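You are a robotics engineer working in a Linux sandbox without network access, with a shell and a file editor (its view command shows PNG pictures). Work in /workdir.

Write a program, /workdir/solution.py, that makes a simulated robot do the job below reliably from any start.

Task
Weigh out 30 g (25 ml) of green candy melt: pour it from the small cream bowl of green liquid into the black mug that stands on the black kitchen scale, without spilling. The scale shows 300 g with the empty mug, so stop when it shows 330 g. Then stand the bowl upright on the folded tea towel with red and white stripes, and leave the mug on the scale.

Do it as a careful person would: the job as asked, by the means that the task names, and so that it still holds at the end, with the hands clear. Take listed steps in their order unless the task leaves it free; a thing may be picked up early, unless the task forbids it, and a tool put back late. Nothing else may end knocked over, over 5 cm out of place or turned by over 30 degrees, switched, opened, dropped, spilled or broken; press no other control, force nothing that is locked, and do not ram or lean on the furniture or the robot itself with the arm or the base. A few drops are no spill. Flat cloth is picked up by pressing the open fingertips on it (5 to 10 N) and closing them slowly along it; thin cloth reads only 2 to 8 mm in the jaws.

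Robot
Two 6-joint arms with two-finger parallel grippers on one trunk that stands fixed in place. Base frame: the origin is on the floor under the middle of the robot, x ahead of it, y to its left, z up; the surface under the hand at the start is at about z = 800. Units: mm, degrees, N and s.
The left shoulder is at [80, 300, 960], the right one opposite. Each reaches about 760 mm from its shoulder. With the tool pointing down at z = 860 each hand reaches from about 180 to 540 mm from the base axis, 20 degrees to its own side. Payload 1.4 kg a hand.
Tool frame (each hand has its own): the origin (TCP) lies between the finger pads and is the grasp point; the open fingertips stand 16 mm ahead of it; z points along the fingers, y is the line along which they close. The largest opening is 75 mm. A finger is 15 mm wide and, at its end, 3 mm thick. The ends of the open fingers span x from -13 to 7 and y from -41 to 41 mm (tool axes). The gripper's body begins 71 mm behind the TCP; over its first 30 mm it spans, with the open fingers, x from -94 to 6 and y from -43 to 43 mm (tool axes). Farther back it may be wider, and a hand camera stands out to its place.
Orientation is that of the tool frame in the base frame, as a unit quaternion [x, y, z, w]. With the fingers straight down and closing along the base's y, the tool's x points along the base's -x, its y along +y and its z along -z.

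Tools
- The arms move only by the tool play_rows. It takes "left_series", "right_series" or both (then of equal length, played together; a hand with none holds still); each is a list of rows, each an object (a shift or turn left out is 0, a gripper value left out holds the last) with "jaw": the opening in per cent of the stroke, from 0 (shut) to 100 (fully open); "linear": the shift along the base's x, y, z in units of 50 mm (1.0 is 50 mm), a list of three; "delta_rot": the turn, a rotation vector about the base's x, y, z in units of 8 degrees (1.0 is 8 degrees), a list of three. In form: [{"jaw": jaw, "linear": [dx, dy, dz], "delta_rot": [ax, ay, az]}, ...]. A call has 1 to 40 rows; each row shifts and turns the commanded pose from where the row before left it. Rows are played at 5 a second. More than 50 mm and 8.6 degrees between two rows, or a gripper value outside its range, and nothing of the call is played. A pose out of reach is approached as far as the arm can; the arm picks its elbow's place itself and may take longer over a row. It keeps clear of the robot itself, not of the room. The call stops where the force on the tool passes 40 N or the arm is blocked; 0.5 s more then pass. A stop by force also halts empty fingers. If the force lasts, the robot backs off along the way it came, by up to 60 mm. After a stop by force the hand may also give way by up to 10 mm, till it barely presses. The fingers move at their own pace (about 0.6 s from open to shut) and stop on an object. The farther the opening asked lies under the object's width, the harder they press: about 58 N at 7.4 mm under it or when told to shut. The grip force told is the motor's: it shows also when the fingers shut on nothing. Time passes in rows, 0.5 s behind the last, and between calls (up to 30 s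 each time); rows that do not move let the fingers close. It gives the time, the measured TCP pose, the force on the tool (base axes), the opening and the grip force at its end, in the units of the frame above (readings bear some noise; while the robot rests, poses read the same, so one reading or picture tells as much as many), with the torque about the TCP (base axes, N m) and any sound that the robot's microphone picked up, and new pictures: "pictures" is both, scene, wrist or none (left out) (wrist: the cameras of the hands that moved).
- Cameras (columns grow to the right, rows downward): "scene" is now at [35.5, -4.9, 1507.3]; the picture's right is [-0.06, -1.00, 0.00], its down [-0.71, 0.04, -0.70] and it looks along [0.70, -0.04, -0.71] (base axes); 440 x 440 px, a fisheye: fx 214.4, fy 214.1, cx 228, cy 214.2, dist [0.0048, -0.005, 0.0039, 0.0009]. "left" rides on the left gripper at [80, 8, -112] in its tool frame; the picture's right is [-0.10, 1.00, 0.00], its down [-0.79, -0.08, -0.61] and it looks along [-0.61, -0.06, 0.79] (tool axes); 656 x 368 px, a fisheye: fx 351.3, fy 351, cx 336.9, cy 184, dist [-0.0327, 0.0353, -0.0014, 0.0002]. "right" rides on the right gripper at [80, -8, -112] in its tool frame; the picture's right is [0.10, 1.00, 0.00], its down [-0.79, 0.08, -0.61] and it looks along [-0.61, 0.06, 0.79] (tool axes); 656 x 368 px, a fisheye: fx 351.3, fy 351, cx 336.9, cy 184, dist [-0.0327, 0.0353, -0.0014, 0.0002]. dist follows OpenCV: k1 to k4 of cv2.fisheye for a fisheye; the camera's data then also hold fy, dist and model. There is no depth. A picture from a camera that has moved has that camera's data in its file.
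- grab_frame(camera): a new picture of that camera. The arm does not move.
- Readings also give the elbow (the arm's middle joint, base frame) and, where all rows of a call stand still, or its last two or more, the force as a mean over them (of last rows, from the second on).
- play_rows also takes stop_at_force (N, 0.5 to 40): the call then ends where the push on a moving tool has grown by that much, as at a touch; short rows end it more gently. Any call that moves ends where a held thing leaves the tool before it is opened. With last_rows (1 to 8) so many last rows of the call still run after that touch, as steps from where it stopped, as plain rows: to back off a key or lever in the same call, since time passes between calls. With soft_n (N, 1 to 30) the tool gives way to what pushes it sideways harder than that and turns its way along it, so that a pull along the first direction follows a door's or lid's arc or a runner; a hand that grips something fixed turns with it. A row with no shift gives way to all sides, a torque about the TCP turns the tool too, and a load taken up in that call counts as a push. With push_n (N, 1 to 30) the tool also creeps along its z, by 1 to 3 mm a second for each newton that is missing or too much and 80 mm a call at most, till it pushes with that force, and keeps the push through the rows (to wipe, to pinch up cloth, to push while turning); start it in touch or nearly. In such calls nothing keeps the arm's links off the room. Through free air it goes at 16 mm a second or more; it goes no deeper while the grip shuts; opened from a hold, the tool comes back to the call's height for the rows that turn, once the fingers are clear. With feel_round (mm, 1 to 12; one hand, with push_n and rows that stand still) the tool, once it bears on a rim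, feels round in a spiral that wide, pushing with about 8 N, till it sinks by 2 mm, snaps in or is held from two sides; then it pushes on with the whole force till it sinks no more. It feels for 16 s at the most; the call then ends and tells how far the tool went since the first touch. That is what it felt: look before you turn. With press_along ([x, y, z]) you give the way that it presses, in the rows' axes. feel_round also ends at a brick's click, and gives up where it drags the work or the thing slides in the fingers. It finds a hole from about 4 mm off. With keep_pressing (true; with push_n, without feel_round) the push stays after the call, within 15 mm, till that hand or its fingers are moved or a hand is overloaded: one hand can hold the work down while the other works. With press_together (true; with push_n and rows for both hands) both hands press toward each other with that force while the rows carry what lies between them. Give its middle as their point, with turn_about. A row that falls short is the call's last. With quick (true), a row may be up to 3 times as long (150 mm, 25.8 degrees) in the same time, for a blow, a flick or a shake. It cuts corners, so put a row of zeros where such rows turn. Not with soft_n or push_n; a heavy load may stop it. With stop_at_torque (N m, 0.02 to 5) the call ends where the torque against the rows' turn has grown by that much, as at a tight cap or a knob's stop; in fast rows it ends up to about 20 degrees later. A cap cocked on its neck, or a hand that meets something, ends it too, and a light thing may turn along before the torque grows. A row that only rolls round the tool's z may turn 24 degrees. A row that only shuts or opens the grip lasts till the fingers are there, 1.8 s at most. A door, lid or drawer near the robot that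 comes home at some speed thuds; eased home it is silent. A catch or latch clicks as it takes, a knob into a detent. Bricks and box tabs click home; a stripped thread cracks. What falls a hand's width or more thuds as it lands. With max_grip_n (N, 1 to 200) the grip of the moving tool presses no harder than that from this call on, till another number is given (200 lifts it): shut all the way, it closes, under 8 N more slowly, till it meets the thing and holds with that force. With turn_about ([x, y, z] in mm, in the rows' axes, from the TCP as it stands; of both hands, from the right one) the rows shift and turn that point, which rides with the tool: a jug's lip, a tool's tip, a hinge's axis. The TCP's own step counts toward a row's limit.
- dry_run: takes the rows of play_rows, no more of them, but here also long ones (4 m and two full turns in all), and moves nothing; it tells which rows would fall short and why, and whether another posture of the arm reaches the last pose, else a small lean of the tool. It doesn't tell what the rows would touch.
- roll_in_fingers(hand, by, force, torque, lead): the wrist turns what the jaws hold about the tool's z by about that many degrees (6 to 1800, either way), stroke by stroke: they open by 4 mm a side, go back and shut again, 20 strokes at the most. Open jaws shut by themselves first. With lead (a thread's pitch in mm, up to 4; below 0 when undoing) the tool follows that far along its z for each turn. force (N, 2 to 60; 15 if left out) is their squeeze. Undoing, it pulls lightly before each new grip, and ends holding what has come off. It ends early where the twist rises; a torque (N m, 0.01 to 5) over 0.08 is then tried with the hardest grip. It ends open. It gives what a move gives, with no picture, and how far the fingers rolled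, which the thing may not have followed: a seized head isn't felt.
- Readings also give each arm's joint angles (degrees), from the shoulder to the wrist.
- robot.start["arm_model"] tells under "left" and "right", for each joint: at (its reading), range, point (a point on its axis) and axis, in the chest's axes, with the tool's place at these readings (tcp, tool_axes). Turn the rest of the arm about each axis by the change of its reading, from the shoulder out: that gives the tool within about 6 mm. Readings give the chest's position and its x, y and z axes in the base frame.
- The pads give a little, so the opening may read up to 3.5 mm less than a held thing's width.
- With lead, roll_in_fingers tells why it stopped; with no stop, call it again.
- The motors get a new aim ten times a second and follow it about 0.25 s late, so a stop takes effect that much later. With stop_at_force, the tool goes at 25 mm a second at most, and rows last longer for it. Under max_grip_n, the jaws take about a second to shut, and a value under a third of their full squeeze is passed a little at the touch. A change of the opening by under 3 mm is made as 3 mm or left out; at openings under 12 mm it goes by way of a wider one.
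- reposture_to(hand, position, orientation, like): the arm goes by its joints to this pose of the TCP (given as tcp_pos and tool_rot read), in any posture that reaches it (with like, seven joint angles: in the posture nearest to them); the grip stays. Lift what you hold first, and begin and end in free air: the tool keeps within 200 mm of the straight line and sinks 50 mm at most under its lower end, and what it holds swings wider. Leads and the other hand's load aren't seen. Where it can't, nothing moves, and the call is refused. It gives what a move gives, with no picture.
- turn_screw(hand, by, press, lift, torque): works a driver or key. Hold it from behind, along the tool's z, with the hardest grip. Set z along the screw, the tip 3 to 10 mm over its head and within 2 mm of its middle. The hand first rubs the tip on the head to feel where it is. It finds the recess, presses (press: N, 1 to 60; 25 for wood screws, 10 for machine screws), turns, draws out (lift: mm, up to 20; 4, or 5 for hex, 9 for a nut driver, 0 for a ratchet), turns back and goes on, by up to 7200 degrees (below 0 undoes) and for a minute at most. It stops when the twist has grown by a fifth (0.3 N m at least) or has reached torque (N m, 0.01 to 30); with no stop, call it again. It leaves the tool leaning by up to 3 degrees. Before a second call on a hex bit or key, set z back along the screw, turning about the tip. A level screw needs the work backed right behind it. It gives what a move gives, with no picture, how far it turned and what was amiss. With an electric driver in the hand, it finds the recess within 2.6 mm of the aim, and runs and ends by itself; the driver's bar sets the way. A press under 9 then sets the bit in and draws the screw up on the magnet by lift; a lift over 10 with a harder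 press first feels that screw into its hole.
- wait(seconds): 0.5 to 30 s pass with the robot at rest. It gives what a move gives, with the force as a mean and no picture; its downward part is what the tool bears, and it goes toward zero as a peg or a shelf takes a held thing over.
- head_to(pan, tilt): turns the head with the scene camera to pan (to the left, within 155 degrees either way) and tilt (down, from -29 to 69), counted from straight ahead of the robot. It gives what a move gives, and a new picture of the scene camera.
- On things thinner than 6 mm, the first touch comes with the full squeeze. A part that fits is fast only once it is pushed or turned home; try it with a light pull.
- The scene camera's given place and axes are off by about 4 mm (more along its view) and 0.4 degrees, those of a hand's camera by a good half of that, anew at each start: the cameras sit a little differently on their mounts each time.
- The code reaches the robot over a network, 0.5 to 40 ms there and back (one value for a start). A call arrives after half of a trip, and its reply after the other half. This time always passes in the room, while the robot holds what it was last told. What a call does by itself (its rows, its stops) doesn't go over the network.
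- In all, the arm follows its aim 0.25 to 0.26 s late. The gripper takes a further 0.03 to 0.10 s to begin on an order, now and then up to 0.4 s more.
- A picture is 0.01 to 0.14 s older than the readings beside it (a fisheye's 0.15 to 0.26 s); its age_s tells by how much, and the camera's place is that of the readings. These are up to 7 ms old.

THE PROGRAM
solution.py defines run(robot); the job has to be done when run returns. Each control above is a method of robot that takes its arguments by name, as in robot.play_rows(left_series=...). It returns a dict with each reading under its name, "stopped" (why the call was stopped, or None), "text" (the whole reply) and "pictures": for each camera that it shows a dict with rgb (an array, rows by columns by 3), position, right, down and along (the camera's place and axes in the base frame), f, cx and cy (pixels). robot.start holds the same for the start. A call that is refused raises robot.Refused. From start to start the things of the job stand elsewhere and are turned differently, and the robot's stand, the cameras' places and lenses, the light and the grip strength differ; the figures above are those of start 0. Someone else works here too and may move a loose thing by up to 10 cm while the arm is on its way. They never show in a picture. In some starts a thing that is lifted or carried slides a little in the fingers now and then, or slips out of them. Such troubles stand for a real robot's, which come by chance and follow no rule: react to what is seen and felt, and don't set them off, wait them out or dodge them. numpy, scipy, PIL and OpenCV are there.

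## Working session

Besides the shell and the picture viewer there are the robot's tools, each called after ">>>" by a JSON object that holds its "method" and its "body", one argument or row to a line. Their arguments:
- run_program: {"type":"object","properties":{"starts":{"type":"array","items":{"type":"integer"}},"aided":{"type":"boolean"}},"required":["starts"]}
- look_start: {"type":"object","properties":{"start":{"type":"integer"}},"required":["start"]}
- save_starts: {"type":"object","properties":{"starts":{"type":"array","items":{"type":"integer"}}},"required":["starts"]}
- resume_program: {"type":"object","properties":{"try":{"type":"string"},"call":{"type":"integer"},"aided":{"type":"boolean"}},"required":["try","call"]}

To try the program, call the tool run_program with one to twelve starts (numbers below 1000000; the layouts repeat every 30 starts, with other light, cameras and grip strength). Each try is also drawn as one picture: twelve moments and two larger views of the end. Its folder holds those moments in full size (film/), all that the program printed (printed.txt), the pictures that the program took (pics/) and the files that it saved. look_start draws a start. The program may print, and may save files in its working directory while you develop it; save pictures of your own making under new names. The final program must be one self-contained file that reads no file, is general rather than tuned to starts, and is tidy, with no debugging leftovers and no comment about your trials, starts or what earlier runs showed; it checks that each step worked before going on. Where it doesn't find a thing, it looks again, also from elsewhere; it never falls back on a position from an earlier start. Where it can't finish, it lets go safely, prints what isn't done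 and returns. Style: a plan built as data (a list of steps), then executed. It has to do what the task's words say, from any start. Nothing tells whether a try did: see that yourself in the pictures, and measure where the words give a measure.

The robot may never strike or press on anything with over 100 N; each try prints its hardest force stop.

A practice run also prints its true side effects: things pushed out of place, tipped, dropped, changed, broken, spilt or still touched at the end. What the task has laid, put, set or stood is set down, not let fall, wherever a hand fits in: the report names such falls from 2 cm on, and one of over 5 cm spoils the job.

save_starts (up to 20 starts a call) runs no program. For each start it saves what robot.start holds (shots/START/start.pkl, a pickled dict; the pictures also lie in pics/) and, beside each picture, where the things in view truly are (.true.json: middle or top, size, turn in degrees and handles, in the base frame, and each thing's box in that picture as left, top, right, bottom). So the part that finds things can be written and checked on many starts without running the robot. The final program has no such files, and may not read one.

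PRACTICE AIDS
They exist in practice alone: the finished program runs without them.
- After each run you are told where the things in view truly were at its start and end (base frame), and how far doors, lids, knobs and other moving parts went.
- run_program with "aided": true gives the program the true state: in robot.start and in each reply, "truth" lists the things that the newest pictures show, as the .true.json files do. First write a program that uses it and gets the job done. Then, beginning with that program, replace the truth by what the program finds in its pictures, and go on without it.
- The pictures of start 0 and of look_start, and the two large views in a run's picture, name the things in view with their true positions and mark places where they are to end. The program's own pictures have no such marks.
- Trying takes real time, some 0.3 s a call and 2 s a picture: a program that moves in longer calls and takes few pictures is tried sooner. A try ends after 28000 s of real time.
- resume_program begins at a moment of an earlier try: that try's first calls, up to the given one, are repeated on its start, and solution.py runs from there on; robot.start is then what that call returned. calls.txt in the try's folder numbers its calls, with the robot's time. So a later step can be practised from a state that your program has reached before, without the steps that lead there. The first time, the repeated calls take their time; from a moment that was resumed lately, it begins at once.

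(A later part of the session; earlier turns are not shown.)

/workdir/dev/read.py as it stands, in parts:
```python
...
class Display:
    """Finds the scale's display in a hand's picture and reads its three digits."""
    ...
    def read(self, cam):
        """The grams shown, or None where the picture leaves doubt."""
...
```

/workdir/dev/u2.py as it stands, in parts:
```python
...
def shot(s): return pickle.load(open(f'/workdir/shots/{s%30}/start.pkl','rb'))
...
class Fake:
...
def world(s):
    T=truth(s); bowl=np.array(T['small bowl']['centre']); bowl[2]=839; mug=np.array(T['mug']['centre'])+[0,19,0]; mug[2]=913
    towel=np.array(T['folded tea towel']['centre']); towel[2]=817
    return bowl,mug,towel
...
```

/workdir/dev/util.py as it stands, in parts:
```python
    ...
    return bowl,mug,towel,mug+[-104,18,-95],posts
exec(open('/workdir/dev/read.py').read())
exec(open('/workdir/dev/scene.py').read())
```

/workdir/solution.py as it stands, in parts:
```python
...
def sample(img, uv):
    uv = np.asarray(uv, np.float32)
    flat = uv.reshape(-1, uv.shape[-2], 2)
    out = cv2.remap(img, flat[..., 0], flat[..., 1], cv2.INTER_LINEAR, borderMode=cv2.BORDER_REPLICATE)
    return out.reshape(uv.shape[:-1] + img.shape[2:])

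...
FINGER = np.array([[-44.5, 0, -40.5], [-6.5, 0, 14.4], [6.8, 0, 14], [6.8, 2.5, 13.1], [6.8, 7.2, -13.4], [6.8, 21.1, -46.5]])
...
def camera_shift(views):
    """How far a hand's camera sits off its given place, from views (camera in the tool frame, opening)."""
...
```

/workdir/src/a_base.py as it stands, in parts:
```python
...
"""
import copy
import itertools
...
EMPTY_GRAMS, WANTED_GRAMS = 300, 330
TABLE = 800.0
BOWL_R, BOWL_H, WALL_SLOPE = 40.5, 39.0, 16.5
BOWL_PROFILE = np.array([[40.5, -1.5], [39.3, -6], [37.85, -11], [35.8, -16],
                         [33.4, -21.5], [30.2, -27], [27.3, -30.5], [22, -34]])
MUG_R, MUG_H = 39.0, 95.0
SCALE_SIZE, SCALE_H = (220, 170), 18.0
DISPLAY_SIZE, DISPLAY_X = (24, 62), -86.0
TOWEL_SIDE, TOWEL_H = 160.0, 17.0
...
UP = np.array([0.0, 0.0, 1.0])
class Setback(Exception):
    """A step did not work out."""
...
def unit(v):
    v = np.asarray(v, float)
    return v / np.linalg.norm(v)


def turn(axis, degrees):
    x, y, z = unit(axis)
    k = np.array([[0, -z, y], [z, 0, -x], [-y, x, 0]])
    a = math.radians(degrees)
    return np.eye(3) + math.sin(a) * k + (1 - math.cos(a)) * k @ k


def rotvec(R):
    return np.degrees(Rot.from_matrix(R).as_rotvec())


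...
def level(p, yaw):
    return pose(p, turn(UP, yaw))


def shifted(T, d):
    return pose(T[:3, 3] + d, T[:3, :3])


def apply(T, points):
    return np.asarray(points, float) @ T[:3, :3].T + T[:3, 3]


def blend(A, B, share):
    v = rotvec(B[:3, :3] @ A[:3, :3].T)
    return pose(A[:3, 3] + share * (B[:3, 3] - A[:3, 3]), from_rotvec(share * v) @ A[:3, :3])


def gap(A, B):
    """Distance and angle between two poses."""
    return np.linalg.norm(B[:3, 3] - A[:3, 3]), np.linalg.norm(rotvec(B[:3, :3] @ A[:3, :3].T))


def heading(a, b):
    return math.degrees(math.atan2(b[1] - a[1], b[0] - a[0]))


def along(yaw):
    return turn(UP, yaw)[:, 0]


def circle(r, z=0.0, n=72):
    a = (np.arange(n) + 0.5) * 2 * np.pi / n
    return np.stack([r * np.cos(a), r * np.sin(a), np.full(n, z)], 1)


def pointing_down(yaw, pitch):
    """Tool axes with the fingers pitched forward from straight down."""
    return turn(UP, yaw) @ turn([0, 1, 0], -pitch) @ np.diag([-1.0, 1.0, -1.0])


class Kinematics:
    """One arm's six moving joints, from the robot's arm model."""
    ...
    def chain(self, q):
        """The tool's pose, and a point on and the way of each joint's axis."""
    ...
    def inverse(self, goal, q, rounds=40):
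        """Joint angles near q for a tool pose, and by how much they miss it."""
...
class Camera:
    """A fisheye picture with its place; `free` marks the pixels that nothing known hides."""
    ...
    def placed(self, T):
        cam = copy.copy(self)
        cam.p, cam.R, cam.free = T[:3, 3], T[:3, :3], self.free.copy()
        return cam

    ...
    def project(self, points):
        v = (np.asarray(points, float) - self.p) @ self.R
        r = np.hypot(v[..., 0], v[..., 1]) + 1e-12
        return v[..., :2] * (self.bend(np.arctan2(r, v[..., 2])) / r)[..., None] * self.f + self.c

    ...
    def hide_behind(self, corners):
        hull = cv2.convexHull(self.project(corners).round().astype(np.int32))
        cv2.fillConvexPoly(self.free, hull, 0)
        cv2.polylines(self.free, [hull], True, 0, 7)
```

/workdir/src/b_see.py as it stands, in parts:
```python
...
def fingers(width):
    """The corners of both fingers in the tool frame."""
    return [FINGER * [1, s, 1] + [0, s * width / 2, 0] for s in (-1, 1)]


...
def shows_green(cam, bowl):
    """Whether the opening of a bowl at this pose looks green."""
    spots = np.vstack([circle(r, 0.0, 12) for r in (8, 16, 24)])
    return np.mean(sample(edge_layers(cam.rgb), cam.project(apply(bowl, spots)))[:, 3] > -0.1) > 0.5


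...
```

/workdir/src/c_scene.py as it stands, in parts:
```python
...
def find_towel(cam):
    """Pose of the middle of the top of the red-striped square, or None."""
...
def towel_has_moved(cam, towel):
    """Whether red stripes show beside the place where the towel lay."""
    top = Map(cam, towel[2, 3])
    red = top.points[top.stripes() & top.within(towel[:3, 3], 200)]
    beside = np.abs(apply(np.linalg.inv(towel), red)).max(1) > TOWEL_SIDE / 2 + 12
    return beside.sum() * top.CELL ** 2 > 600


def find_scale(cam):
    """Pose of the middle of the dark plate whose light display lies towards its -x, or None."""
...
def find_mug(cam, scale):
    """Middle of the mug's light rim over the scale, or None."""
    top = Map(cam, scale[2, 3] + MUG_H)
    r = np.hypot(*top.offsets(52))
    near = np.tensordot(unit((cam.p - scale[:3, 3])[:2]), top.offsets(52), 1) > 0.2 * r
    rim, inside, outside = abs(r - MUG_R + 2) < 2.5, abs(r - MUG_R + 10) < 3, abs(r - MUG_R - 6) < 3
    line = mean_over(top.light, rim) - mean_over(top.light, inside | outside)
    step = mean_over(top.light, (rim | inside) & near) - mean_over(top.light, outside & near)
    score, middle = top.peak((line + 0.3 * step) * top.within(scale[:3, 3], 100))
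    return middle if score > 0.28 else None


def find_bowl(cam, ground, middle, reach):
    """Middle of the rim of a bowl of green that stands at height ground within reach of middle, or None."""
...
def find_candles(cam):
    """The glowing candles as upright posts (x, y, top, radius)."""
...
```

```bash
cd /workdir; sed -i 's/return middle if score > 0.28 else None/return middle if score > 0.33 else None/; /find_bowl.dbg/d' src/c_scene.py
python3 - <<'E'
s=open('/workdir/dev/read.py').read()
import re
s=re.sub(r'\n\s+self\.dbg = .*','',s)
s='\n\n# ---------------------------------------------------------------- the scale\'s display\n\n# The digits 0 to 9 and the letter g, one character for each square mm.'+s
open('/workdir/src/d_read.py','w').write(s)
E
cat > src/e_arm.py <<'E'


# ---------------------------------------------------------------- moving the arms

class Link:
    """The robot's controls, with the newest value of each reading."""

    def __init__(self, robot):
        self.robot, self.readings = robot, dict(robot.start)

    def call(self, control, **arguments):
        try:
            reply = getattr(self.robot, control)(**arguments)
        except self.robot.Refused as refusal:
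            raise Setback(f"{control} was refused: {refusal}")
        self.readings.update(reply)
        return reply


class Arm:
    """One arm. It keeps apart where it was told to go (aim) and where its soft joints got to (pose)."""
    FRICTION = np.array([0.25, 0.8, 0.5, 0.45, 0.45, 0.4])

    def __init__(self, link, hand):
        self.link, self.hand = link, hand
        self.kin = Kinematics(link.readings, hand)
        self.aim_at_pose()
        self.lens = Camera(link.readings["pictures"][hand])
        self.mount = np.linalg.inv(self.pose) @ pose(self.lens.p, self.lens.R)
        self.mount[:3, 3] += camera_shift(self.lens.placed(self.mount), self.width)

    def reading(self, name):
        return self.link.readings[f"{self.hand}_{name}"]

    @property
    def width(self):
        return self.reading("width")

    @property
    def pose(self):
        return pose(self.reading("tcp_pos"), Rot.from_quat(self.reading("tool_rot")).as_matrix())

    @property
    def q(self):
        return self.kin.inverse(self.pose, np.array(self.reading("joint angles"))[Kinematics.MOVING])[0]

    def aim_at_pose(self):
        self.aim, self.q_aim, self.slack = self.pose, self.q, np.zeros(6)

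    def camera_at(self, tool):
        return self.lens.placed(tool @ self.mount)

    def look(self, settle=True):
        if settle:
            self.link.call("wait", seconds=0.5)
        cam = self.camera_at(self.pose)
        cam.rgb = self.link.call("grab_frame", camera=self.hand)["pictures"][self.hand]["rgb"]
        for corners in fingers(self.width):
            cam.hide_behind(apply(self.pose, corners))
        return cam

    def play(self, poses, jaws=None):
        for first in range(0, len(poses), 40):
            part, rows = poses[first:first + 40], []
            for i, (A, B) in enumerate(zip([self.aim] + part, part)):
                rows.append({"linear": ((B[:3, 3] - A[:3, 3]) / 50).tolist(),
                             "delta_rot": (rotvec(B[:3, :3] @ A[:3, :3].T) / 8).tolist()})
                if jaws is not None:
                    rows[-1]["jaw"] = float(jaws[min(first + i, len(jaws) - 1)])
            lag = self.q_aim - self.q
            stopped = self.link.call("play_rows", **{self.hand + "_series": rows})["stopped"]
            if stopped:
                self.aim_at_pose()
                raise Setback(f"the {self.hand} arm was stopped: {stopped}")
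            self.aim, self.q_aim = part[-1], self.kin.inverse(part[-1], self.q)[0]
            self.slack = np.clip(self.slack + self.q_aim - self.q - lag, -self.FRICTION, self.FRICTION)

    @staticmethod
    def eased(seconds):
        count = max(1, math.ceil(7.5 * seconds))
        s = np.arange(1, count + 1) / count
        return s * s * (3 - 2 * s)

    def line(self, goal, speed=120, spin=25, jaws=None):
        distance, angle = gap(self.aim, goal)
        self.play([blend(self.aim, goal, s) for s in self.eased(max(distance / speed, angle / spin))], jaws)

    def swing(self, q):
        distance, angle = gap(self.aim, self.kin.forward(q))
        seconds = max(np.abs(q - self.q_aim).max() / 25, distance / 140, angle / 25)
        self.play([self.kin.forward(self.q_aim + s * (q - self.q_aim)) for s in self.eased(seconds)])

    def set_jaws(self, jaws):
        self.play([self.aim] * len(jaws), jaws)

    def nudge(self, goal, speed, jaws=None):
        """Aims so that the joints, friction and all, come to rest at the goal."""
        step = self.kin.inverse(goal, self.q)[0] - self.q
        extra = self.FRICTION * np.clip(step / 0.25, -1, 1) - self.slack
        self.line(self.kin.forward(self.q_aim + step + extra), speed, jaws=jaws)

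    def trim(self, shift, loose):
        """Shifts the tool a little with the wrist alone; along the way `loose` it may end anywhere."""
        T, points, axes = self.kin.chain(self.q)
        across, wrist, step = np.eye(3) - np.outer(loose, loose), slice(3, 5), np.zeros(6)
        J = np.radians(across @ np.cross(axes, T[:3, 3] - points).T)
        step[wrist] = np.linalg.lstsq(J[:, wrist], across @ shift, rcond=None)[0]
        step += np.where(abs(step) > 0.2, 0.5 * (self.FRICTION * np.sign(step) - self.slack), 0)
        self.line(self.kin.forward(self.q_aim + step), 20)

    def rise(self):
        """Lifts the empty hand over all that stands near, pitching it forward where the reach asks for it."""
        p = self.aim[:3, 3]
        axis = along(heading(self.kin.shoulder, p) + 90)
        goals = [pose([p[0], p[1], FREE_HEIGHT], turn(axis, -pitch) @ self.aim[:3, :3]) for pitch in range(0, 41, 5)]
        if p[2] < FREE_HEIGHT - 5:
            self.line(next((T for T in goals if trace(self.kin, [T], self.q)), goals[0]), 80)

    def park(self):
        goal = pose([300, 400 * self.kin.side, FREE_HEIGHT + 15], pointing_down(15 * self.kin.side, 15))
        if gap(self.aim, goal)[0] > 1:
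            self.swing(self.kin.inverse(goal, EASY_POSTURE)[0])
        if self.width < 70:
            self.set_jaws([100] * 4)
E
cat > src/f_plan.py <<'E'


# ---------------------------------------------------------------- choosing poses

FREE_HEIGHT, CARRY_HEIGHT = TABLE + 185, TABLE + 225
PINCH_DEPTH, LEANS = 15.0, range(24, 63, 2)
LIP_PAST_MIDDLE, POUR_CLEARANCE, DRY_TILT, FULL_TILT = 8.0, 18.0, 8.0, 65.0
EASY_POSTURE = np.array([0.0, 30.0, 90.0, 20.0, 90.0, 0.0])
BOWL_HULL = np.vstack([circle(r, z, 24) for r, z in [(BOWL_R, 0), *BOWL_PROFILE, (20, -BOWL_H)]])
HAND_BALLS = np.array([[88, 0, -123, 20], [50, 0, -124, 12], [-3, 18, 5, 10], [-3, -18, 5, 10],
                       [-18, 22, -35, 22], [-18, -22, -35, 22], [-20, 25, -86, 30], [-20, -25, -86, 30],
                       [-66, 25, -86, 32], [-66, -25, -86, 32], [-44, 0, -135, 42], [-44, 0, -185, 45]], float)


def balls(kin, q):
    """Balls (x, y, z, radius) that cover a hand and its arm."""
    T, points, _ = kin.chain(q)
    links = np.vstack([np.linspace(points[1], points[2], 5), np.linspace(points[2], points[3], 5)])
    return np.vstack([np.c_[apply(T, HAND_BALLS[:, :3]), HAND_BALLS[:, 3]], np.c_[links, np.full(10, 48.0)]])


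def room(spheres, posts):
    """The least gap between balls and upright posts (x, y, top, radius)."""
    posts = np.asarray(posts, float)[:, None]
    beside = np.hypot(spheres[:, 0] - posts[..., 0], spheres[:, 1] - posts[..., 1]) - posts[..., 3]
    over = spheres[:, 2] - posts[..., 2]
    distance = np.where((beside > 0) & (over > 0), np.hypot(beside, over), np.maximum(beside, over))
    return float((distance - spheres[:, 3]).min())


def apart(a, b):
    """The least gap between two sets of balls."""
    return float((np.linalg.norm(a[:, None, :3] - b[:, :3], axis=2) - a[:, None, 3] - b[:, 3]).min())


def joint_room(kin, q):
    """Degrees to the nearest joint limit or to a nearly straight elbow."""
    return float(min((q - kin.low).min(), (kin.high - q).min(), q[2] - 18))


def trace(kin, poses, q=EASY_POSTURE):
    """Joint angles along straight lines through the poses, or None where they leave the arm's reach."""
    path = []
    for A, B in zip(poses[:1] + poses, poses):
        distance, angle = gap(A, B)
        count = max(1, math.ceil(max(distance / 35, angle / 12)))
        for i in range(1, count + 1):
            q, miss = kin.inverse(blend(A, B, i / count), q, 25)
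            if miss > 0.5 or joint_room(kin, q) < 5:
                return None
            path.append(q)
    return path


def cheapest(options, what):
    """The option (cost, ...) that costs least, without its cost."""
    if not options:
        raise Setback(f"found no way to {what}")
    return min(options, key=lambda option: option[0])[1:]


def pinch(side, lean):
    """The tool's pose in the bowl's frame (origin mid rim), astride the wall on its left (1) or right (-1)."""
    out, forward = np.array([0.0, side, 0.0]), np.array([1.0, 0.0, 0.0])
    slope, lean = math.radians(WALL_SLOPE), math.radians(lean)
    down_wall = -math.cos(slope) * UP - math.sin(slope) * out
    y = side * (math.cos(slope) * out - math.sin(slope) * UP)
    z = math.cos(lean) * down_wall + math.sin(lean) * forward
    tips = ((BOWL_R - 1.8) * out + (PINCH_DEPTH - FINGER[2, 0] * math.sin(lean)) * down_wall
            + 0.5 * PINCH_DEPTH * math.tan(lean) * forward)
    return pose(tips - FINGER[2, 2] * z, np.array([np.cross(y, z), y, z]).T)


def approach(kin, bowl, lean):
    """Tool poses on the way to the pinch: in free air, where the camera has a good look, just over the rim, on it."""
    grasp, way = bowl @ pinch(kin.side, lean), heading(kin.shoulder, bowl[:3, 3])

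    def raised(back, rise, nod):
        return pose(grasp[:3, 3] - (back + 2.5 * nod) * along(way) + rise * UP, turn(along(way + 90), nod) @ grasp[:3, :3])

    return [raised(90, 150, max(0, lean - 44)), raised(68, 52, max(0, lean - 44)), raised(13, 27, 0), grasp]


def plan_grasp(arms, rim, posts):
    """The arm, the fingers' lean and the bowl frame's heading for pinching the rim on that arm's outer side."""
    options = []
    for swings in ((20, 30, 40), (-10, 0, 10, 50, 60, 70)):
        for arm, swing, lean in itertools.product(arms, swings, LEANS):
            yaw = heading(arm.kin.shoulder, rim) + arm.kin.side * swing
            poses = approach(arm.kin, level(rim, yaw), lean)
            end = trace(arm.kin, [shifted(poses[-1], 8 * UP)])
            path = end and (end[0][2] < 48 or lean <= 38) and trace(arm.kin, [shifted(T, 8 * UP) for T in poses])
            free = min(room(balls(arm.kin, q), posts) for q in path) if path else 0
            if free > 8:
                cost = (0.4 * abs(lean - 38) + 0.6 * max(0, lean - 54) + 0.8 * max(0, 38 - end[0][2])
                        + 0.3 * max(0, 45 - free) + 0.05 * abs(swing - 30))
                options.append((cost, arm, lean, yaw))
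        if options:
            break
    return cheapest(options, "reach the bowl")


def bent_elbow_lean(arm, bowl, lean, margin):
    """The least lean from this one on that leaves the elbow well bent, even if the bowl stands farther by margin."""
    farther = shifted(bowl, margin * along(heading(arm.kin.shoulder, bowl[:3, 3])))
    for lean in range(lean, LEANS[-1] + 1):
        path = trace(arm.kin, [farther @ pinch(arm.kin.side, lean)], arm.q)
        if path and path[0][2] > 34:
            break
    return lean


def pour_pose(mug, yaw, side, tilt):
    """The bowl's pose, tipped away from the fingers, with both its lip and its foot over the mug's mouth.

    A slow stream clings to the outer wall and drips off farther down, so the lip goes past the mug's middle.
    """
    tipped = level(np.zeros(3), yaw) @ pose(R=turn([1, 0, 0], side * tilt)) @ pose([0, side * BOWL_R, 0])
    height = POUR_CLEARANCE - apply(tipped, BOWL_HULL)[:, 2].min()
    return shifted(tipped, mug + height * UP - side * LIP_PAST_MIDDLE * along(yaw + 90))


def plan_pour(kin, grip, mug):
    """The bowl's heading at which the arm tips it most freely."""
    options = []
    for swing in range(-40, 61, 10):
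        yaw = heading(kin.shoulder, mug) + kin.side * swing
        poses = [pour_pose(mug, yaw, kin.side, tilt) for tilt in (0, 30, FULL_TILT)]
        path = trace(kin, [B @ grip for B in [shifted(poses[0], 50 * UP)] + poses])
        if path:
            tight = min(min(joint_room(kin, q), 170 - q[2]) for q in path)
            options.append((max(0, 30 - tight) + 0.1 * abs(swing - 10), yaw))
    return cheapest(options, "tip the bowl over the mug")[0]


def plan_peek(arm, grip, mug, yaw):
    """A pose of the bowl beside the mug at which the holding hand's camera sees the mug's whole rim."""
    side, options = arm.kin.side, []
    ring = mug + np.vstack([circle(MUG_R, n=24), circle(MUG_R + 10, n=24)])
    for short, back, rise in itertools.product((45, 65, 85), (0, 20, 40), (0, 8, 16)):
        B = shifted(pour_pose(mug, yaw, side, DRY_TILT - 2), side * short * along(yaw + 90) - back * along(yaw) + rise * UP)
        if trace(arm.kin, [shifted(B, 45 * UP) @ grip, B @ grip]):
            cam = arm.camera_at(B @ grip)
            cam.hide_behind(apply(B, BOWL_HULL))
            options.append((-sample(cam.free, cam.project(ring)).mean() - 0.003 * rise + 0.0005 * (back + short), B))
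    return cheapest(options, "look at the mug")[0]


def plan_aside(kin, grip, start):
    """A pose of the held bowl that leaves the scene camera's view of the table free."""
    options = []
    for bearing, distance, swing in itertools.product((28, 20), (400, 450, 500), (0, 20)):
        spot = kin.shoulder + distance * along(kin.side * bearing)
        B = level([spot[0], spot[1], CARRY_HEIGHT], kin.side * (bearing + swing))
        if trace(kin, [start @ grip, B @ grip]):
            options.append((gap(start, B)[0] - 20 * bearing, B))
    return cheapest(options, "hold the bowl aside")[0]


def plan_set_down(kin, grip, spot, posts):
    """The bowl's heading at which the arm can stand it on the spot."""
    options = []
    for swing in range(-30, 61, 10):
        yaw = heading(kin.shoulder, spot) + kin.side * swing
        down = level(spot + BOWL_H * UP, yaw) @ grip
        path = trace(kin, [shifted(down, 150 * UP), shifted(down, -10 * UP)])
        free = min(room(balls(kin, q), posts) for q in path) if path else -99
        if free > -5:
            tight = min(joint_room(kin, q) for q in path)
            options.append((max(0, 25 - tight) + 0.5 * max(0, 50 - free) + 0.1 * abs(swing - 20), yaw))
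    return cheapest(options, "set the bowl down")[0]


def view_margin(uv):
    """How far pixels of a hand's camera lie from the picture's edge and from the open fingers."""
    u, v = uv.T
    between_fingers = np.minimum(80 - abs(u - 330), 280 - v)
    return np.minimum(np.minimum(328 - abs(u - 328), v), np.maximum(135 - v, between_fingers)).min()


def plan_view(arm, display, others, posts, tried):
    """Joint angles, unlike those tried, at which this hand's camera reads the display clear of the other arm."""
    kin, options = arm.kin, []
    for bearing, distance, slope in itertools.product(range(70, 181, 10), (190, 210, 230, 260, 290), (35, 45, 55, 65)):
        yaw = kin.side * bearing + 180
        right = along(yaw + 90)
        eye, look = display - distance * turn(right, slope) @ along(yaw), turn(right, slope - 17) @ along(yaw)
        tool = pose(eye, np.array([right, np.cross(look, right), look]).T) @ np.linalg.inv(arm.mount)
        path = view_margin(arm.camera_at(tool).project(display + circle(36, n=8))) > 8 and trace(kin, [tool])
        if not path or apart(np.c_[np.linspace(eye, display, 8)[:5], np.full(5, 20)], others) < 0:
            continue
        q = path[0]
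        swept = np.vstack([balls(kin, between) for between in np.linspace(arm.q_aim, q, 10)])
        free = min(room(swept, posts), apart(swept, others) - 10)
        if free > 25:
            cost = (0.1 * distance / math.sin(math.radians(slope)) + 0.4 * max(0, 55 - free)
                    + 0.5 * max(0, 20 - joint_room(kin, q)) + 0.3 * max(0, -10 - q[1]) + 0.02 * abs(bearing - 130)
                    + sum(max(0, 25 - np.abs(q - old).max()) for old in tried))
            options.append((cost, q))
    return cheapest(options, "see the scale's display")[0]
E
cat > src/g_job.py <<'E'


# ---------------------------------------------------------------- the job

HEAD_POSES = [(0, 50), (0, 62), (-18, 45), (18, 45)]
GOOD_BOWL_FIT, GOOD_MUG_FIT = 0.46, 0.42
ROUNDS = 7


class Job:
    """The steps of the job, and what is known so far."""

    def __init__(self, robot):
        self.link = Link(robot)
        self.arms = [Arm(self.link, hand) for hand in ("left", "right")]
        self.bowl = self.mug = self.scale = self.towel = None
        self.holder = self.viewer = self.grams = None
        self.grip = self.home = self.pour_yaw = self.display = None
        self.candles, self.views_tried = [], []
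        self.sag = np.zeros(3)
        self.flow_tilt = DRY_TILT
        self.weighed = False

    # -- what is known

    def posts(self):
        plate = [[*apply(self.scale, [x, 0, 0]), SCALE_SIZE[1] / 2 + 5] for x in (-30, 30)]
        return self.candles + plate + [[*self.mug, MUG_R], [*(self.mug - 12 * UP), MUG_R + 38]]

    def over_towel(self, point):
        return np.abs(apply(np.linalg.inv(self.towel), point)[:2]).max() < TOWEL_SIDE / 2 - 30

    def bowl_is_wanted(self):
        return not self.holder and not (self.weighed and self.over_towel(self.bowl))

    def held_pose(self):
        return self.holder.pose @ np.linalg.inv(self.grip)

    # -- looking round

    def clear_view(self):
        if self.holder and self.holder.width < 0.6:
            self.holder = None
        for arm in self.arms:
            if arm is not self.holder:
                if arm is not self.viewer:
                    if arm.width < 30:
                        arm.set_jaws([45] * 3)
                    arm.rise()
                arm.park()
        self.viewer = None
        if self.holder:
            self.raise_bowl()
            self.carry(plan_aside(self.holder.kin, self.grip, self.held_pose()), 80)

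    def survey(self):
        for pan, tilt in HEAD_POSES:
            cam = Camera(self.link.call("head_to", pan=pan, tilt=tilt)["pictures"]["scene"])
            towel, scale = find_towel(cam), find_scale(cam)
            mug = None if scale is None else find_mug(cam, scale)
            bowl = None if towel is None else find_bowl(cam, towel[2, 3], towel[:3, 3], TOWEL_SIDE / 2)
            if bowl is None:
                bowl = self.bowl if self.holder else find_bowl(cam, TABLE, np.array([450, 0]), 430)
            found = {"towel": towel, "scale": scale, "mug": mug, "bowl": bowl}
            missing = [name for name, place in found.items() if place is None]
            if not missing:
                self.towel, self.scale, self.mug, self.bowl = towel, scale, mug, bowl
                self.candles = self.candles if self.holder else find_candles(cam)
                return
        raise Setback("cannot see the " + " or the ".join(missing))

    # -- taking the bowl

    def sight_bowl(self, arm, expected, span):
        """The pose of the standing bowl, from the hand's camera."""
        cam = arm.look()
        bowl, fit = locate(cam, expected, bowl_outline, span)
        from_above = unit(cam.p - bowl[:3, 3])[2] > 0.25
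        if fit < GOOD_BOWL_FIT or gap(bowl, expected)[0] > span or from_above and not shows_green(cam, bowl):
            raise Setback("the bowl does not stand where it was seen")
        return bowl

    def pick_up(self):
        arm, lean, yaw = plan_grasp(self.arms, self.bowl, self.posts())
        high, look = approach(arm.kin, level(self.bowl + 8 * UP, yaw), lean)[:2]
        arm.swing(trace(arm.kin, [high])[0])
        arm.line(look)
        bowl = self.sight_bowl(arm, level(self.bowl, yaw), 32)
        lean = bent_elbow_lean(arm, bowl, lean, 6)
        arm.nudge(approach(arm.kin, bowl, lean)[2], 40, jaws=[45])
        bowl = self.sight_bowl(arm, level(bowl[:3, 3], yaw), 14)
        bowl = self.straddle_rim(arm, bowl, yaw, pinch(arm.kin.side, bent_elbow_lean(arm, bowl, lean, 3)))
        self.grip, self.home = np.linalg.inv(bowl) @ arm.pose, bowl[:3, 3] - BOWL_H * UP
        arm.set_jaws([38, 31, 24, 17, 10, 0, 0, 0, 0])
        if not 1 < arm.width < 9:
            arm.set_jaws([20, 35, 45, 45])
            raise Setback("the fingers did not shut on the bowl's wall")
        self.holder, self.sag = arm, np.zeros(3)
        self.lift_off()

    def straddle_rim(self, arm, bowl, yaw, grip):
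        """Brings the open fingers astride the rim, and gives the bowl's pose as last seen."""
        arm.nudge(shifted(bowl @ grip, 3 * UP), 25)
        for tries in range(10):
            bowl = self.sight_bowl(arm, level(bowl[:3, 3], yaw), 10)
            shift = (bowl @ grip)[:3, 3] - arm.pose[:3, 3]
            ahead, across, up = shift @ bowl[:3, :3]
            slack = 1 + 0.15 * max(0, tries - 3)
            if abs(across) < 1.5 * slack and abs(up) < 1.7 * slack and abs(ahead) < 5:
                return bowl
            if abs(ahead + 0.7 * up) > 4.5:
                arm.nudge(bowl @ grip, 15)
            else:
                arm.trim(shift, bowl[:3, 0])
        raise Setback("the fingers did not get astride the rim")

    def lift_off(self):
        """Lifts from the shoulder, so that the bowl is not dragged."""
        arm, ground = self.holder, self.holder.pose[2, 3]
        for step in [[0, -4.5, -0.5, -1, 0, 0]] + [[0, -1.5, 0, 0, 0, 0]] * 5:
            arm.line(arm.kin.forward(arm.q_aim + step), 40)
            if arm.pose[2, 3] > ground + 20:
                break
        self.check_hold(arm.look())
        self.raise_bowl()

    # -- carrying it

    def check_hold(self, cam=None):
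        """Makes sure that the bowl is still held; with a picture, follows where it has slid in the fingers."""
        if self.holder.width < 0.6:
            raise Setback("the bowl has slipped out of the fingers")
        if cam is not None:
            bowl, fit = locate(cam, self.held_pose(), bowl_outline, 12, tilt=1.0)
            if fit > GOOD_BOWL_FIT:
                self.grip = np.linalg.inv(pose(bowl[:3, 3], self.held_pose()[:3, :3])) @ self.holder.pose

    def carry(self, bowl, speed, spin=20):
        """Takes the held bowl to a pose, and learns how far the arm falls short for the next move."""
        goal = bowl @ self.grip
        if gap(self.holder.pose, goal)[0] > 100:
            self.sag = 8 * UP
        self.holder.line(shifted(goal, self.sag), speed, spin)
        self.check_hold()
        miss = goal[:3, 3] - self.holder.pose[:3, 3]
        if np.linalg.norm(miss) > 3:
            self.sag = np.clip(self.sag + 0.6 * miss, -30, 30)

    def raise_bowl(self):
        """Levels the bowl and raises it over all that stands near, drawing it in if the arm is stretched."""
        kin, now = self.holder.kin, self.held_pose()
        back = np.clip(np.linalg.norm((now[:3, 3] - kin.shoulder)[:2]) - 520, 0, 65)
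        spot = now[:3, 3] - back * along(heading(kin.shoulder, now[:3, 3]))
        self.carry(level([spot[0], spot[1], CARRY_HEIGHT], heading(np.zeros(2), now[:2, 0])), 60)

    def bring_to_mug(self):
        arm = self.holder
        self.pour_yaw = plan_pour(arm.kin, self.grip, self.mug)
        peek = plan_peek(arm, self.grip, self.mug, self.pour_yaw)
        self.carry(level(peek[:3, 3] + 45 * UP, self.pour_yaw), 80)
        self.carry(shifted(peek, 15 * UP), 40, 8)
        self.carry(peek, 30)
        cam = arm.look()
        self.check_hold(cam)
        cam.hide_behind(apply(self.held_pose(), BOWL_HULL))
        mug, fit = locate(cam, pose(self.mug), mug_outline, 30, tilt=3.0)
        if fit < GOOD_MUG_FIT or np.linalg.norm(mug[:3, 3] - self.mug) > 30:
            raise Setback("the mug does not stand where it was seen")
        self.mug = mug[:3, 3]
        self.carry(shifted(self.pour_pose(DRY_TILT - 2), 10 * UP), 40)

    # -- weighing

    def pour_pose(self, tilt):
        return pour_pose(self.mug, self.pour_yaw, self.holder.kin.side, tilt)

    def read_scale(self):
        return self.display.read(self.viewer.look(settle=False))

    def steady_grams(self):
        """What the scale shows once it has stopped changing."""
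        last = None
        for _ in range(8):
            self.link.call("wait", seconds=0.8)
            grams = self.read_scale()
            if grams is not None and grams == last and EMPTY_GRAMS - 3 <= grams < EMPTY_GRAMS + 150:
                return grams
            last = grams
        raise Setback("cannot read the scale")

    def watch_scale(self):
        arm, kin = next(arm for arm in self.arms if arm is not self.holder), self.holder.kin
        tipping = [self.pour_pose(tilt) for tilt in (0, 25, 50)]
        others = np.vstack([balls(kin, kin.inverse(B @ self.grip, self.holder.q)[0]) for B in tipping]
                           + [[*apply(B, -10 * UP), BOWL_R + 3] for B in tipping])
        face = self.scale @ pose([DISPLAY_X, 0, 0])
        q = plan_view(arm, face[:3, 3], others, self.posts(), self.views_tried)
        self.views_tried.append(q)
        self.viewer, self.display = arm, Display(face)
        arm.swing(q)
        self.grams = self.steady_grams()

    def stream(self, rise):
        """Tips the bowl bit by bit, ever more gently, until the scale is about to show the wanted weight."""
        tilt, history, unread = self.flow_tilt, [], 0
        self.carry(shifted(self.pour_pose(tilt), rise * UP), 30, 12)
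        for _ in range(120):
            self.carry(shifted(self.pour_pose(tilt), rise * UP), 30, 15)
            self.flow_tilt = tilt
            grams, now = self.read_scale(), self.link.readings["clock"]
            if grams is None or grams < self.grams - 3:
                unread += 1
                if unread > 2:
                    raise Setback("lost sight of the scale's display")
                continue
            history, unread = history[-3:] + [(now, grams)], 0
            flow = (grams - history[0][1]) / max(now - history[0][0], 0.5)
            if grams + 0.9 * flow >= WANTED_GRAMS:
                return
            if flow < min(1.8, 0.25 + 0.1 * (WANTED_GRAMS - grams)):
                if tilt >= FULL_TILT and flow == 0:
                    break
                tilt = min(FULL_TILT, tilt + (1.5 if grams <= EMPTY_GRAMS else 0.7))
        raise Setback("no more runs out of the bowl")

    def pour(self):
        for tries in range(5):
            if self.grams >= WANTED_GRAMS:
                break
            try:
                self.stream(rise=3 * tries)
            finally:
                self.flow_tilt = max(DRY_TILT, self.flow_tilt - 2)
                self.carry(shifted(self.pour_pose(max(0, self.flow_tilt - 14)), (4 + 3 * tries) * UP), 60, 25)
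            self.grams = self.steady_grams()
        self.carry(shifted(self.pour_pose(0), 25 * UP), 40, 12)
        self.grams = self.steady_grams()
        if self.grams < WANTED_GRAMS:
            raise Setback(f"the scale shows only {self.grams} g")
        self.weighed = True
        self.viewer.park()
        self.viewer = None

    # -- setting it down

    def check_towel(self):
        if towel_has_moved(Camera(self.link.call("grab_frame", camera="scene")["pictures"]["scene"]), self.towel):
            raise Setback("the towel does not lie where it was seen")

    def stand_bowl(self, spot, last_check=lambda: None):
        """Lowers the bowl on the spot until the arm no longer follows, and lets go."""
        arm = self.holder
        self.check_hold(arm.look())
        yaw = plan_set_down(arm.kin, self.grip, spot, self.posts())
        self.carry(level([spot[0], spot[1], max(self.held_pose()[2, 3], FREE_HEIGHT + 10)], yaw), 80)
        self.carry(level(spot + (BOWL_H + 60) * UP, yaw), 60)
        last_check()
        self.carry(level(spot + (BOWL_H + 30) * UP, yaw), 40)
        free_lag = math.inf
        for _ in range(16):
            arm.line(shifted(arm.aim, -4 * UP), 15)
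            self.check_hold()
            lag = arm.pose[2, 3] - arm.aim[2, 3]
            free_lag = min(free_lag, lag)
            if lag > free_lag + 7 and self.held_pose()[2, 3] < spot[2] + BOWL_H + 22:
                break
        else:
            raise Setback("the bowl does not touch down")
        arm.set_jaws([12, 20, 28, 36, 45, 45])
        self.holder = None
        arm.line(shifted(arm.aim, 45 * UP), 40)

    def set_on_towel(self):
        self.check_towel()
        self.stand_bowl(self.towel[:3, 3], self.check_towel)

    def check_result(self):
        if not self.over_towel(self.bowl):
            raise Setback("the bowl does not stand on the towel")
        if self.grams > WANTED_GRAMS + 2:
            print(f"Not as asked: the scale shows {self.grams} g, more than {WANTED_GRAMS} g.")
        else:
            print(f"Done: the scale shows {self.grams} g and the bowl stands on the towel.")

    def let_go_safely(self):
        """Stands a held bowl on the towel, or else where it came from, and takes the hands away."""
        for action in (self.clear_view, lambda: self.holder and self.set_on_towel(),
                       lambda: self.holder and self.raise_bowl(), lambda: self.holder and self.stand_bowl(self.home),
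                       self.clear_view):
            try:
                action()
            except Setback as setback:
                print(f"While letting go: {setback}.")


Step = collections.namedtuple("Step", "goal action needed", defaults=[lambda: True])


def build_plan(job):
    def unweighed():
        return not job.weighed

    return [
        Step("clear the view", job.clear_view),
        Step("find the bowl, the scale, the mug and the towel", job.survey),
        Step("pick up the bowl", job.pick_up, job.bowl_is_wanted),
        Step("bring the bowl over the mug", job.bring_to_mug, unweighed),
        Step("get the scale's display in view", job.watch_scale, unweighed),
        Step(f"pour until the scale shows {WANTED_GRAMS} g", job.pour, unweighed),
        Step("stand the bowl on the towel", job.set_on_towel, lambda: job.holder),
        Step("take the hands away", job.clear_view),
        Step("look at the result", job.survey),
        Step("check the result", job.check_result),
    ]


def execute(plan):
    """Runs the steps that are still needed, and gives the one that failed, or None."""
    for step in plan:
        try:
            if step.needed():
                step.action()
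        except Setback as setback:
            print(f"Could not {step.goal}: {setback}.")
            return step
    return None


def run(robot):
    job = Job(robot)
    plan = build_plan(job)
    for _ in range(ROUNDS):
        failed = execute(plan)
        if failed is None:
            return
    job.let_go_safely()
    print(f"Not done: {failed.goal}." + ("" if job.weighed else f" The {WANTED_GRAMS - EMPTY_GRAMS} g are not weighed out."))
E
sed -i 's/^import copy$/import collections\nimport copy/; /^import time$/d' src/a_base.py
cat > dev/wrap.py <<'E'


# ======== development wrapper
import pickle, builtins, time, traceback
np.set_printoptions(precision=1, suppress=True, linewidth=200)
def log(*a):
    with open('log.txt', 'a') as f: builtins.print(*a, file=f)
def print(*a):
    log('##', *a); builtins.print(*a)
_S = dict(n=0, link=None, job=None, quiet=False)
def _tr(name='small bowl'):
    return [(t['centre'], t['yaw'], t['tilt']) for t in _S['link'].readings.get('truth', []) if t['name'] == name]
_call = Link.call
def call(self, control, **kw):
    _S['link'] = self
    r = _call(self, control, **kw); _S['n'] += 1
    if r.get('pictures') and not _S['quiet']:
        pickle.dump({k: v for k, v in self.readings.items() if k != 'arm_model'}, open(f"rep{_S['n']:03d}.pkl", 'wb'))
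    if r.get('stopped'): log(_S['n'], 'STOPPED', r['stopped'], r.get('text', '')[:300])
    return r
Link.call = call
_locate = locate
def locate(cam, T, outline, span, **kw):
    M, s = _locate(cam, T, outline, span, **kw)
    pickle.dump(dict(cam=cam.__dict__, T=T, M=M, outline=outline.__name__, span=span, kw=kw, s=s), open(f"fit{_S['n']:03d}{outline.__name__[0]}.pkl", 'wb'))
    log(_S['n'], outline.__name__[:4], span, 'fit %.2f' % s, 'at', M[:3, 3], 'd', M[:3, 3] - T[:3, 3], 'tilt', M[:2, 2] * 57.3, apply(M, [0, 0, -19.5]) if outline is bowl_outline else '', _tr('small bowl' if outline is bowl_outline else 'mug'))
    return M, s
def _wrap(cls, name, after):
    f = getattr(cls, name)
    def g(self, *a, **k):
        r = f(self, *a, **k); after(self, r, *a); return r
    g.__name__ = name
    setattr(cls, name, g)
def _arm(tag):
    return lambda a, r, *x: log(_S['n'], tag, a.hand, 'p', a.pose[:3, 3], 'lag', a.aim[:3, 3] - a.pose[:3, 3], 'q4 %.0f' % a.q[2], 'w', a.width, 'F', a.reading('force'))
for n in ('nudge', 'trim', 'set_jaws', 'swing'): _wrap(Arm, n, _arm(n))
_wrap(Arm, 'line', lambda a, r, goal, speed=0, *x: speed == 15 and _S['job'].holder and _arm('line')(a, r))
_wrap(Job, '__init__', lambda j, r, *x: _S.update(job=j))
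_wrap(Job, 'survey', lambda j, r: log(_S['n'], 'survey bowl', j.bowl, 'mug', j.mug, 'towel', j.towel[:3, 3], 'scale', j.scale[:3, 3], np.array(j.candles).round().tolist()))
def _carry(j, r, B, *x):
    H = j.held_pose()
    _S['carry'] = '%d t%.1f carry tilt %.1f/%.1f err %s sag %s w %.1f q4 %.0f' % (_S['n'], j.link.readings['clock'], math.degrees(math.acos(min(1, B[2, 2]))), math.degrees(math.acos(min(1, H[2, 2]))), H[:3, 3] - B[:3, 3], j.sag, j.holder.width, j.holder.q[2])
    if not _S['quiet']: log(_S['carry'])
_wrap(Job, 'carry', _carry)
_wrap(Job, 'read_scale', lambda j, r: log(_S['carry'] if _S['quiet'] else _S['n'], '->', r))
_stream = Job.stream
def stream(self, rise):
    _S['quiet'] = True
    try: _stream(self, rise)
    finally: _S['quiet'] = False
Job.stream = stream
_pg = plan_grasp
def plan_grasp(*a):
    r = _pg(*a); log('grasp', r[0].hand, r[1], round(r[2])); return r
E
cat > dev/build.sh <<'E'
#!/bin/bash
cd /workdir; cat src/[a-z]_*.py $@ > solution.py; python3 -c "import ast;ast.parse(open('solution.py').read())"; wc -l solution.py
E
chmod +x dev/build.sh; dev/build.sh dev/wrap.py
cat > dev/t11.py <<'E'
exec(open('/workdir/dev/u2.py').read())
import time
for s in map(int,sys.argv[1:]):
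    st=shot(s); j=Job(Fake(st)); bowl,mug,towel=world(s); j.mug=mug; j.scale=pose(mug+[-18,-1,-95]); j.candles=[[mug[0]+295,mug[1]-39,950,38],[mug[0]+456,mug[1]+264,988,38]]
    t0=time.time(); posts=j.posts()
    try:
        arm,lean,yaw=plan_grasp(j.arms,bowl,posts); t1=time.time(); kin=arm.kin
        grip=pinch(kin.side,lean); py=plan_pour(kin,grip,mug); peek=plan_peek(arm,grip,mug,py)
        cam=arm.camera_at(peek@grip); cam.hide_behind(apply(peek,BOWL_HULL)); vis=sample(cam.free,cam.project(mug+circle(39))).mean()
        back=np.clip(np.linalg.norm((bowl-kin.shoulder)[:2])-520,0,65); up=level([*(bowl-back*along(heading(kin.shoulder,bowl)))[:2],CARRY_HEIGHT],yaw)
        sy=plan_set_down(kin,grip,towel,posts)
        path=trace(kin,[B@grip for B in (level(bowl+40*UP,yaw),shifted(up,8*UP),level(peek[:3,3]+45*UP,py),peek,pour_pose(mug,py,kin.side,0),shifted(pour_pose(mug,py,kin.side,0),25*UP),level([*towel[:2],995],sy))])
        v=[a for a in j.arms if a is not arm][0]; v.q_aim=v.kin.inverse(pose([300,400*v.kin.side,1000],pointing_down(15*v.kin.side,15)),EASY_POSTURE)[0]
        tipping=[pour_pose(mug,py,kin.side,t) for t in (0,25,50)]; q0=trace(kin,[tipping[0]@grip])[0]
        others=np.vstack([balls(kin,kin.inverse(B@grip,q0)[0]) for B in tipping]+[[*apply(B,-10*UP),43] for B in tipping])
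        disp=mug+[-104,-1,-95]; t2=time.time(); q=plan_view(v,disp,others,posts,[]); c=v.camera_at(v.kin.forward(q)).p-disp
        asd=[plan_aside(kin,grip,B)[:2,3].round() for B in (up,level([*peek[:2,3],CARRY_HEIGHT],py),level([*towel[:2],CARRY_HEIGHT],sy))]
        qp=kin.inverse(pose([300,400*kin.side,1000],pointing_down(15*kin.side,15)),EASY_POSTURE)[0]; qh=trace(kin,[approach(kin,level(bowl+8*UP,yaw),lean)[0]])[0]
        print(s,arm.hand,lean,'sw %.0f pour %.0f set %.0f'%(yaw-heading(kin.shoulder,bowl),py-heading(kin.shoulder,mug),sy-heading(kin.shoulder,towel)),'vis %.2f'%vis,'path',path and '%.0f'%min(room(balls(kin,q),posts) for q in path),
              'swing %.0f'%min(room(balls(kin,q),posts) for q in np.linspace(qp,qh,12)),'set %.0f'%room(balls(kin,trace(kin,[level(towel+39*UP,sy)@grip])[0]),posts),'view %.0f %.0f'%(np.linalg.norm(c),np.degrees(np.arcsin(unit(c)[2]))),'t %.1f %.1f'%(t1-t0,time.time()-t2))
    except Setback as e: print(s,'FAIL',e)
E
python3 dev/t11.py $(seq 0 14) > /tmp/o1 & python3 dev/t11.py $(seq 15 29) > /tmp/o2; wait; cat /tmp/o1 /tmp/o2
```

```text
1297 solution.py
0 left 58 sw 30 pour 10 set -10 vis 1.00 path 52 swing 174 set 157 view 230 35 t 0.6 1.1
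1 left 48 sw 30 pour 10 set 10 vis 1.00 path 52 swing 194 set 212 view 290 35 t 0.5 1.1
2 right 38 sw -30 pour -10 set -20 vis 1.00 path 52 swing 92 set 106 view 290 35 t 0.5 1.3
3 right 48 sw -30 pour -10 set -20 vis 1.00 path 52 swing 97 set 100 view 290 35 t 0.5 1.2
4 left 56 sw 30 pour 10 set -20 vis 1.00 path 52 swing 157 set 173 view 230 35 t 0.6 1.0
5 left 56 sw 20 pour 10 set 20 vis 1.00 path 52 swing 149 set 166 view 210 35 t 0.5 1.1
6 right 44 sw -30 pour -10 set -50 vis 1.00 path 52 swing 94 set 60 view 290 35 t 0.5 1.3
7 left 58 sw 30 pour 10 set -10 vis 1.00 path 52 swing 152 set 261 view 230 35 t 0.6 1.0
8 FAIL found no way to tip the bowl over the mug
9 right 38 sw -40 pour -10 set -60 vis 1.00 path 45 swing 93 set 54 view 290 35 t 0.5 1.3
10 right 38 sw -40 pour -10 set -20 vis 1.00 path 51 swing 83 set 93 view 290 35 t 0.5 1.3
11 left 44 sw 30 pour 10 set 20 vis 1.00 path 52 swing 189 set 141 view 230 35 t 0.5 1.1
12 left 62 sw 30 pour 10 set -10 vis 1.00 path None swing 148 set 142 view 230 35 t 0.6 1.0
13 left 48 sw 30 pour 10 set 20 vis 1.00 path 43 swing 143 set 235 view 230 35 t 0.5 1.0
14 left 38 sw 40 pour 10 set 10 vis 1.00 path None swing 196 set 268 view 260 35 t 0.5 1.1
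15 left 40 sw 30 pour 10 set 20 vis 1.00 path 52 swing 167 set 193 view 260 35 t 0.4 1.1
16 left 42 sw 30 pour 10 set 20 vis 1.00 path 52 swing 190 set 130 view 230 35 t 0.5 1.0
17 FAIL found no way to tip the bowl over the mug
18 right 34 sw -40 pour -10 set -20 vis 1.00 path 28 swing 88 set 105 view 290 35 t 0.4 1.3
19 left 54 sw 30 pour 10 set 20 vis 1.00 path 52 swing 158 set 248 view 210 35 t 0.5 1.1
20 FAIL found no way to reach the bowl
21 left 48 sw 30 pour 10 set -10 vis 1.00 path 52 swing 142 set 259 view 230 35 t 0.4 1.1
22 left 38 sw 30 pour 10 set 20 vis 1.00 path 52 swing 161 set 215 view 260 35 t 0.4 1.1
23 left 46 sw 30 pour 10 set 10 vis 1.00 path 52 swing 170 set 175 view 230 35 t 0.5 1.0
24 left 46 sw 30 pour 10 set -10 vis 1.00 path 52 swing 167 set 166 view 260 35 t 0.5 1.0
25 right 48 sw -40 pour -10 set -20 vis 1.00 path 51 swing 87 set 93 view 290 35 t 0.5 1.3
26 left 38 sw 30 pour 10 set 10 vis 1.00 path 52 swing 214 set 223 view 290 35 t 0.4 1.0
27 left 38 sw 30 pour 10 set 20 vis 1.00 path 52 swing 219 set 196 view 260 35 t 0.5 1.1
28 FAIL found no way to see the scale's display
29 left 38 sw 30 pour 10 set 20 vis 1.00 path 52 swing 225 set 135 view 290 35 t 0.5 1.1
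```

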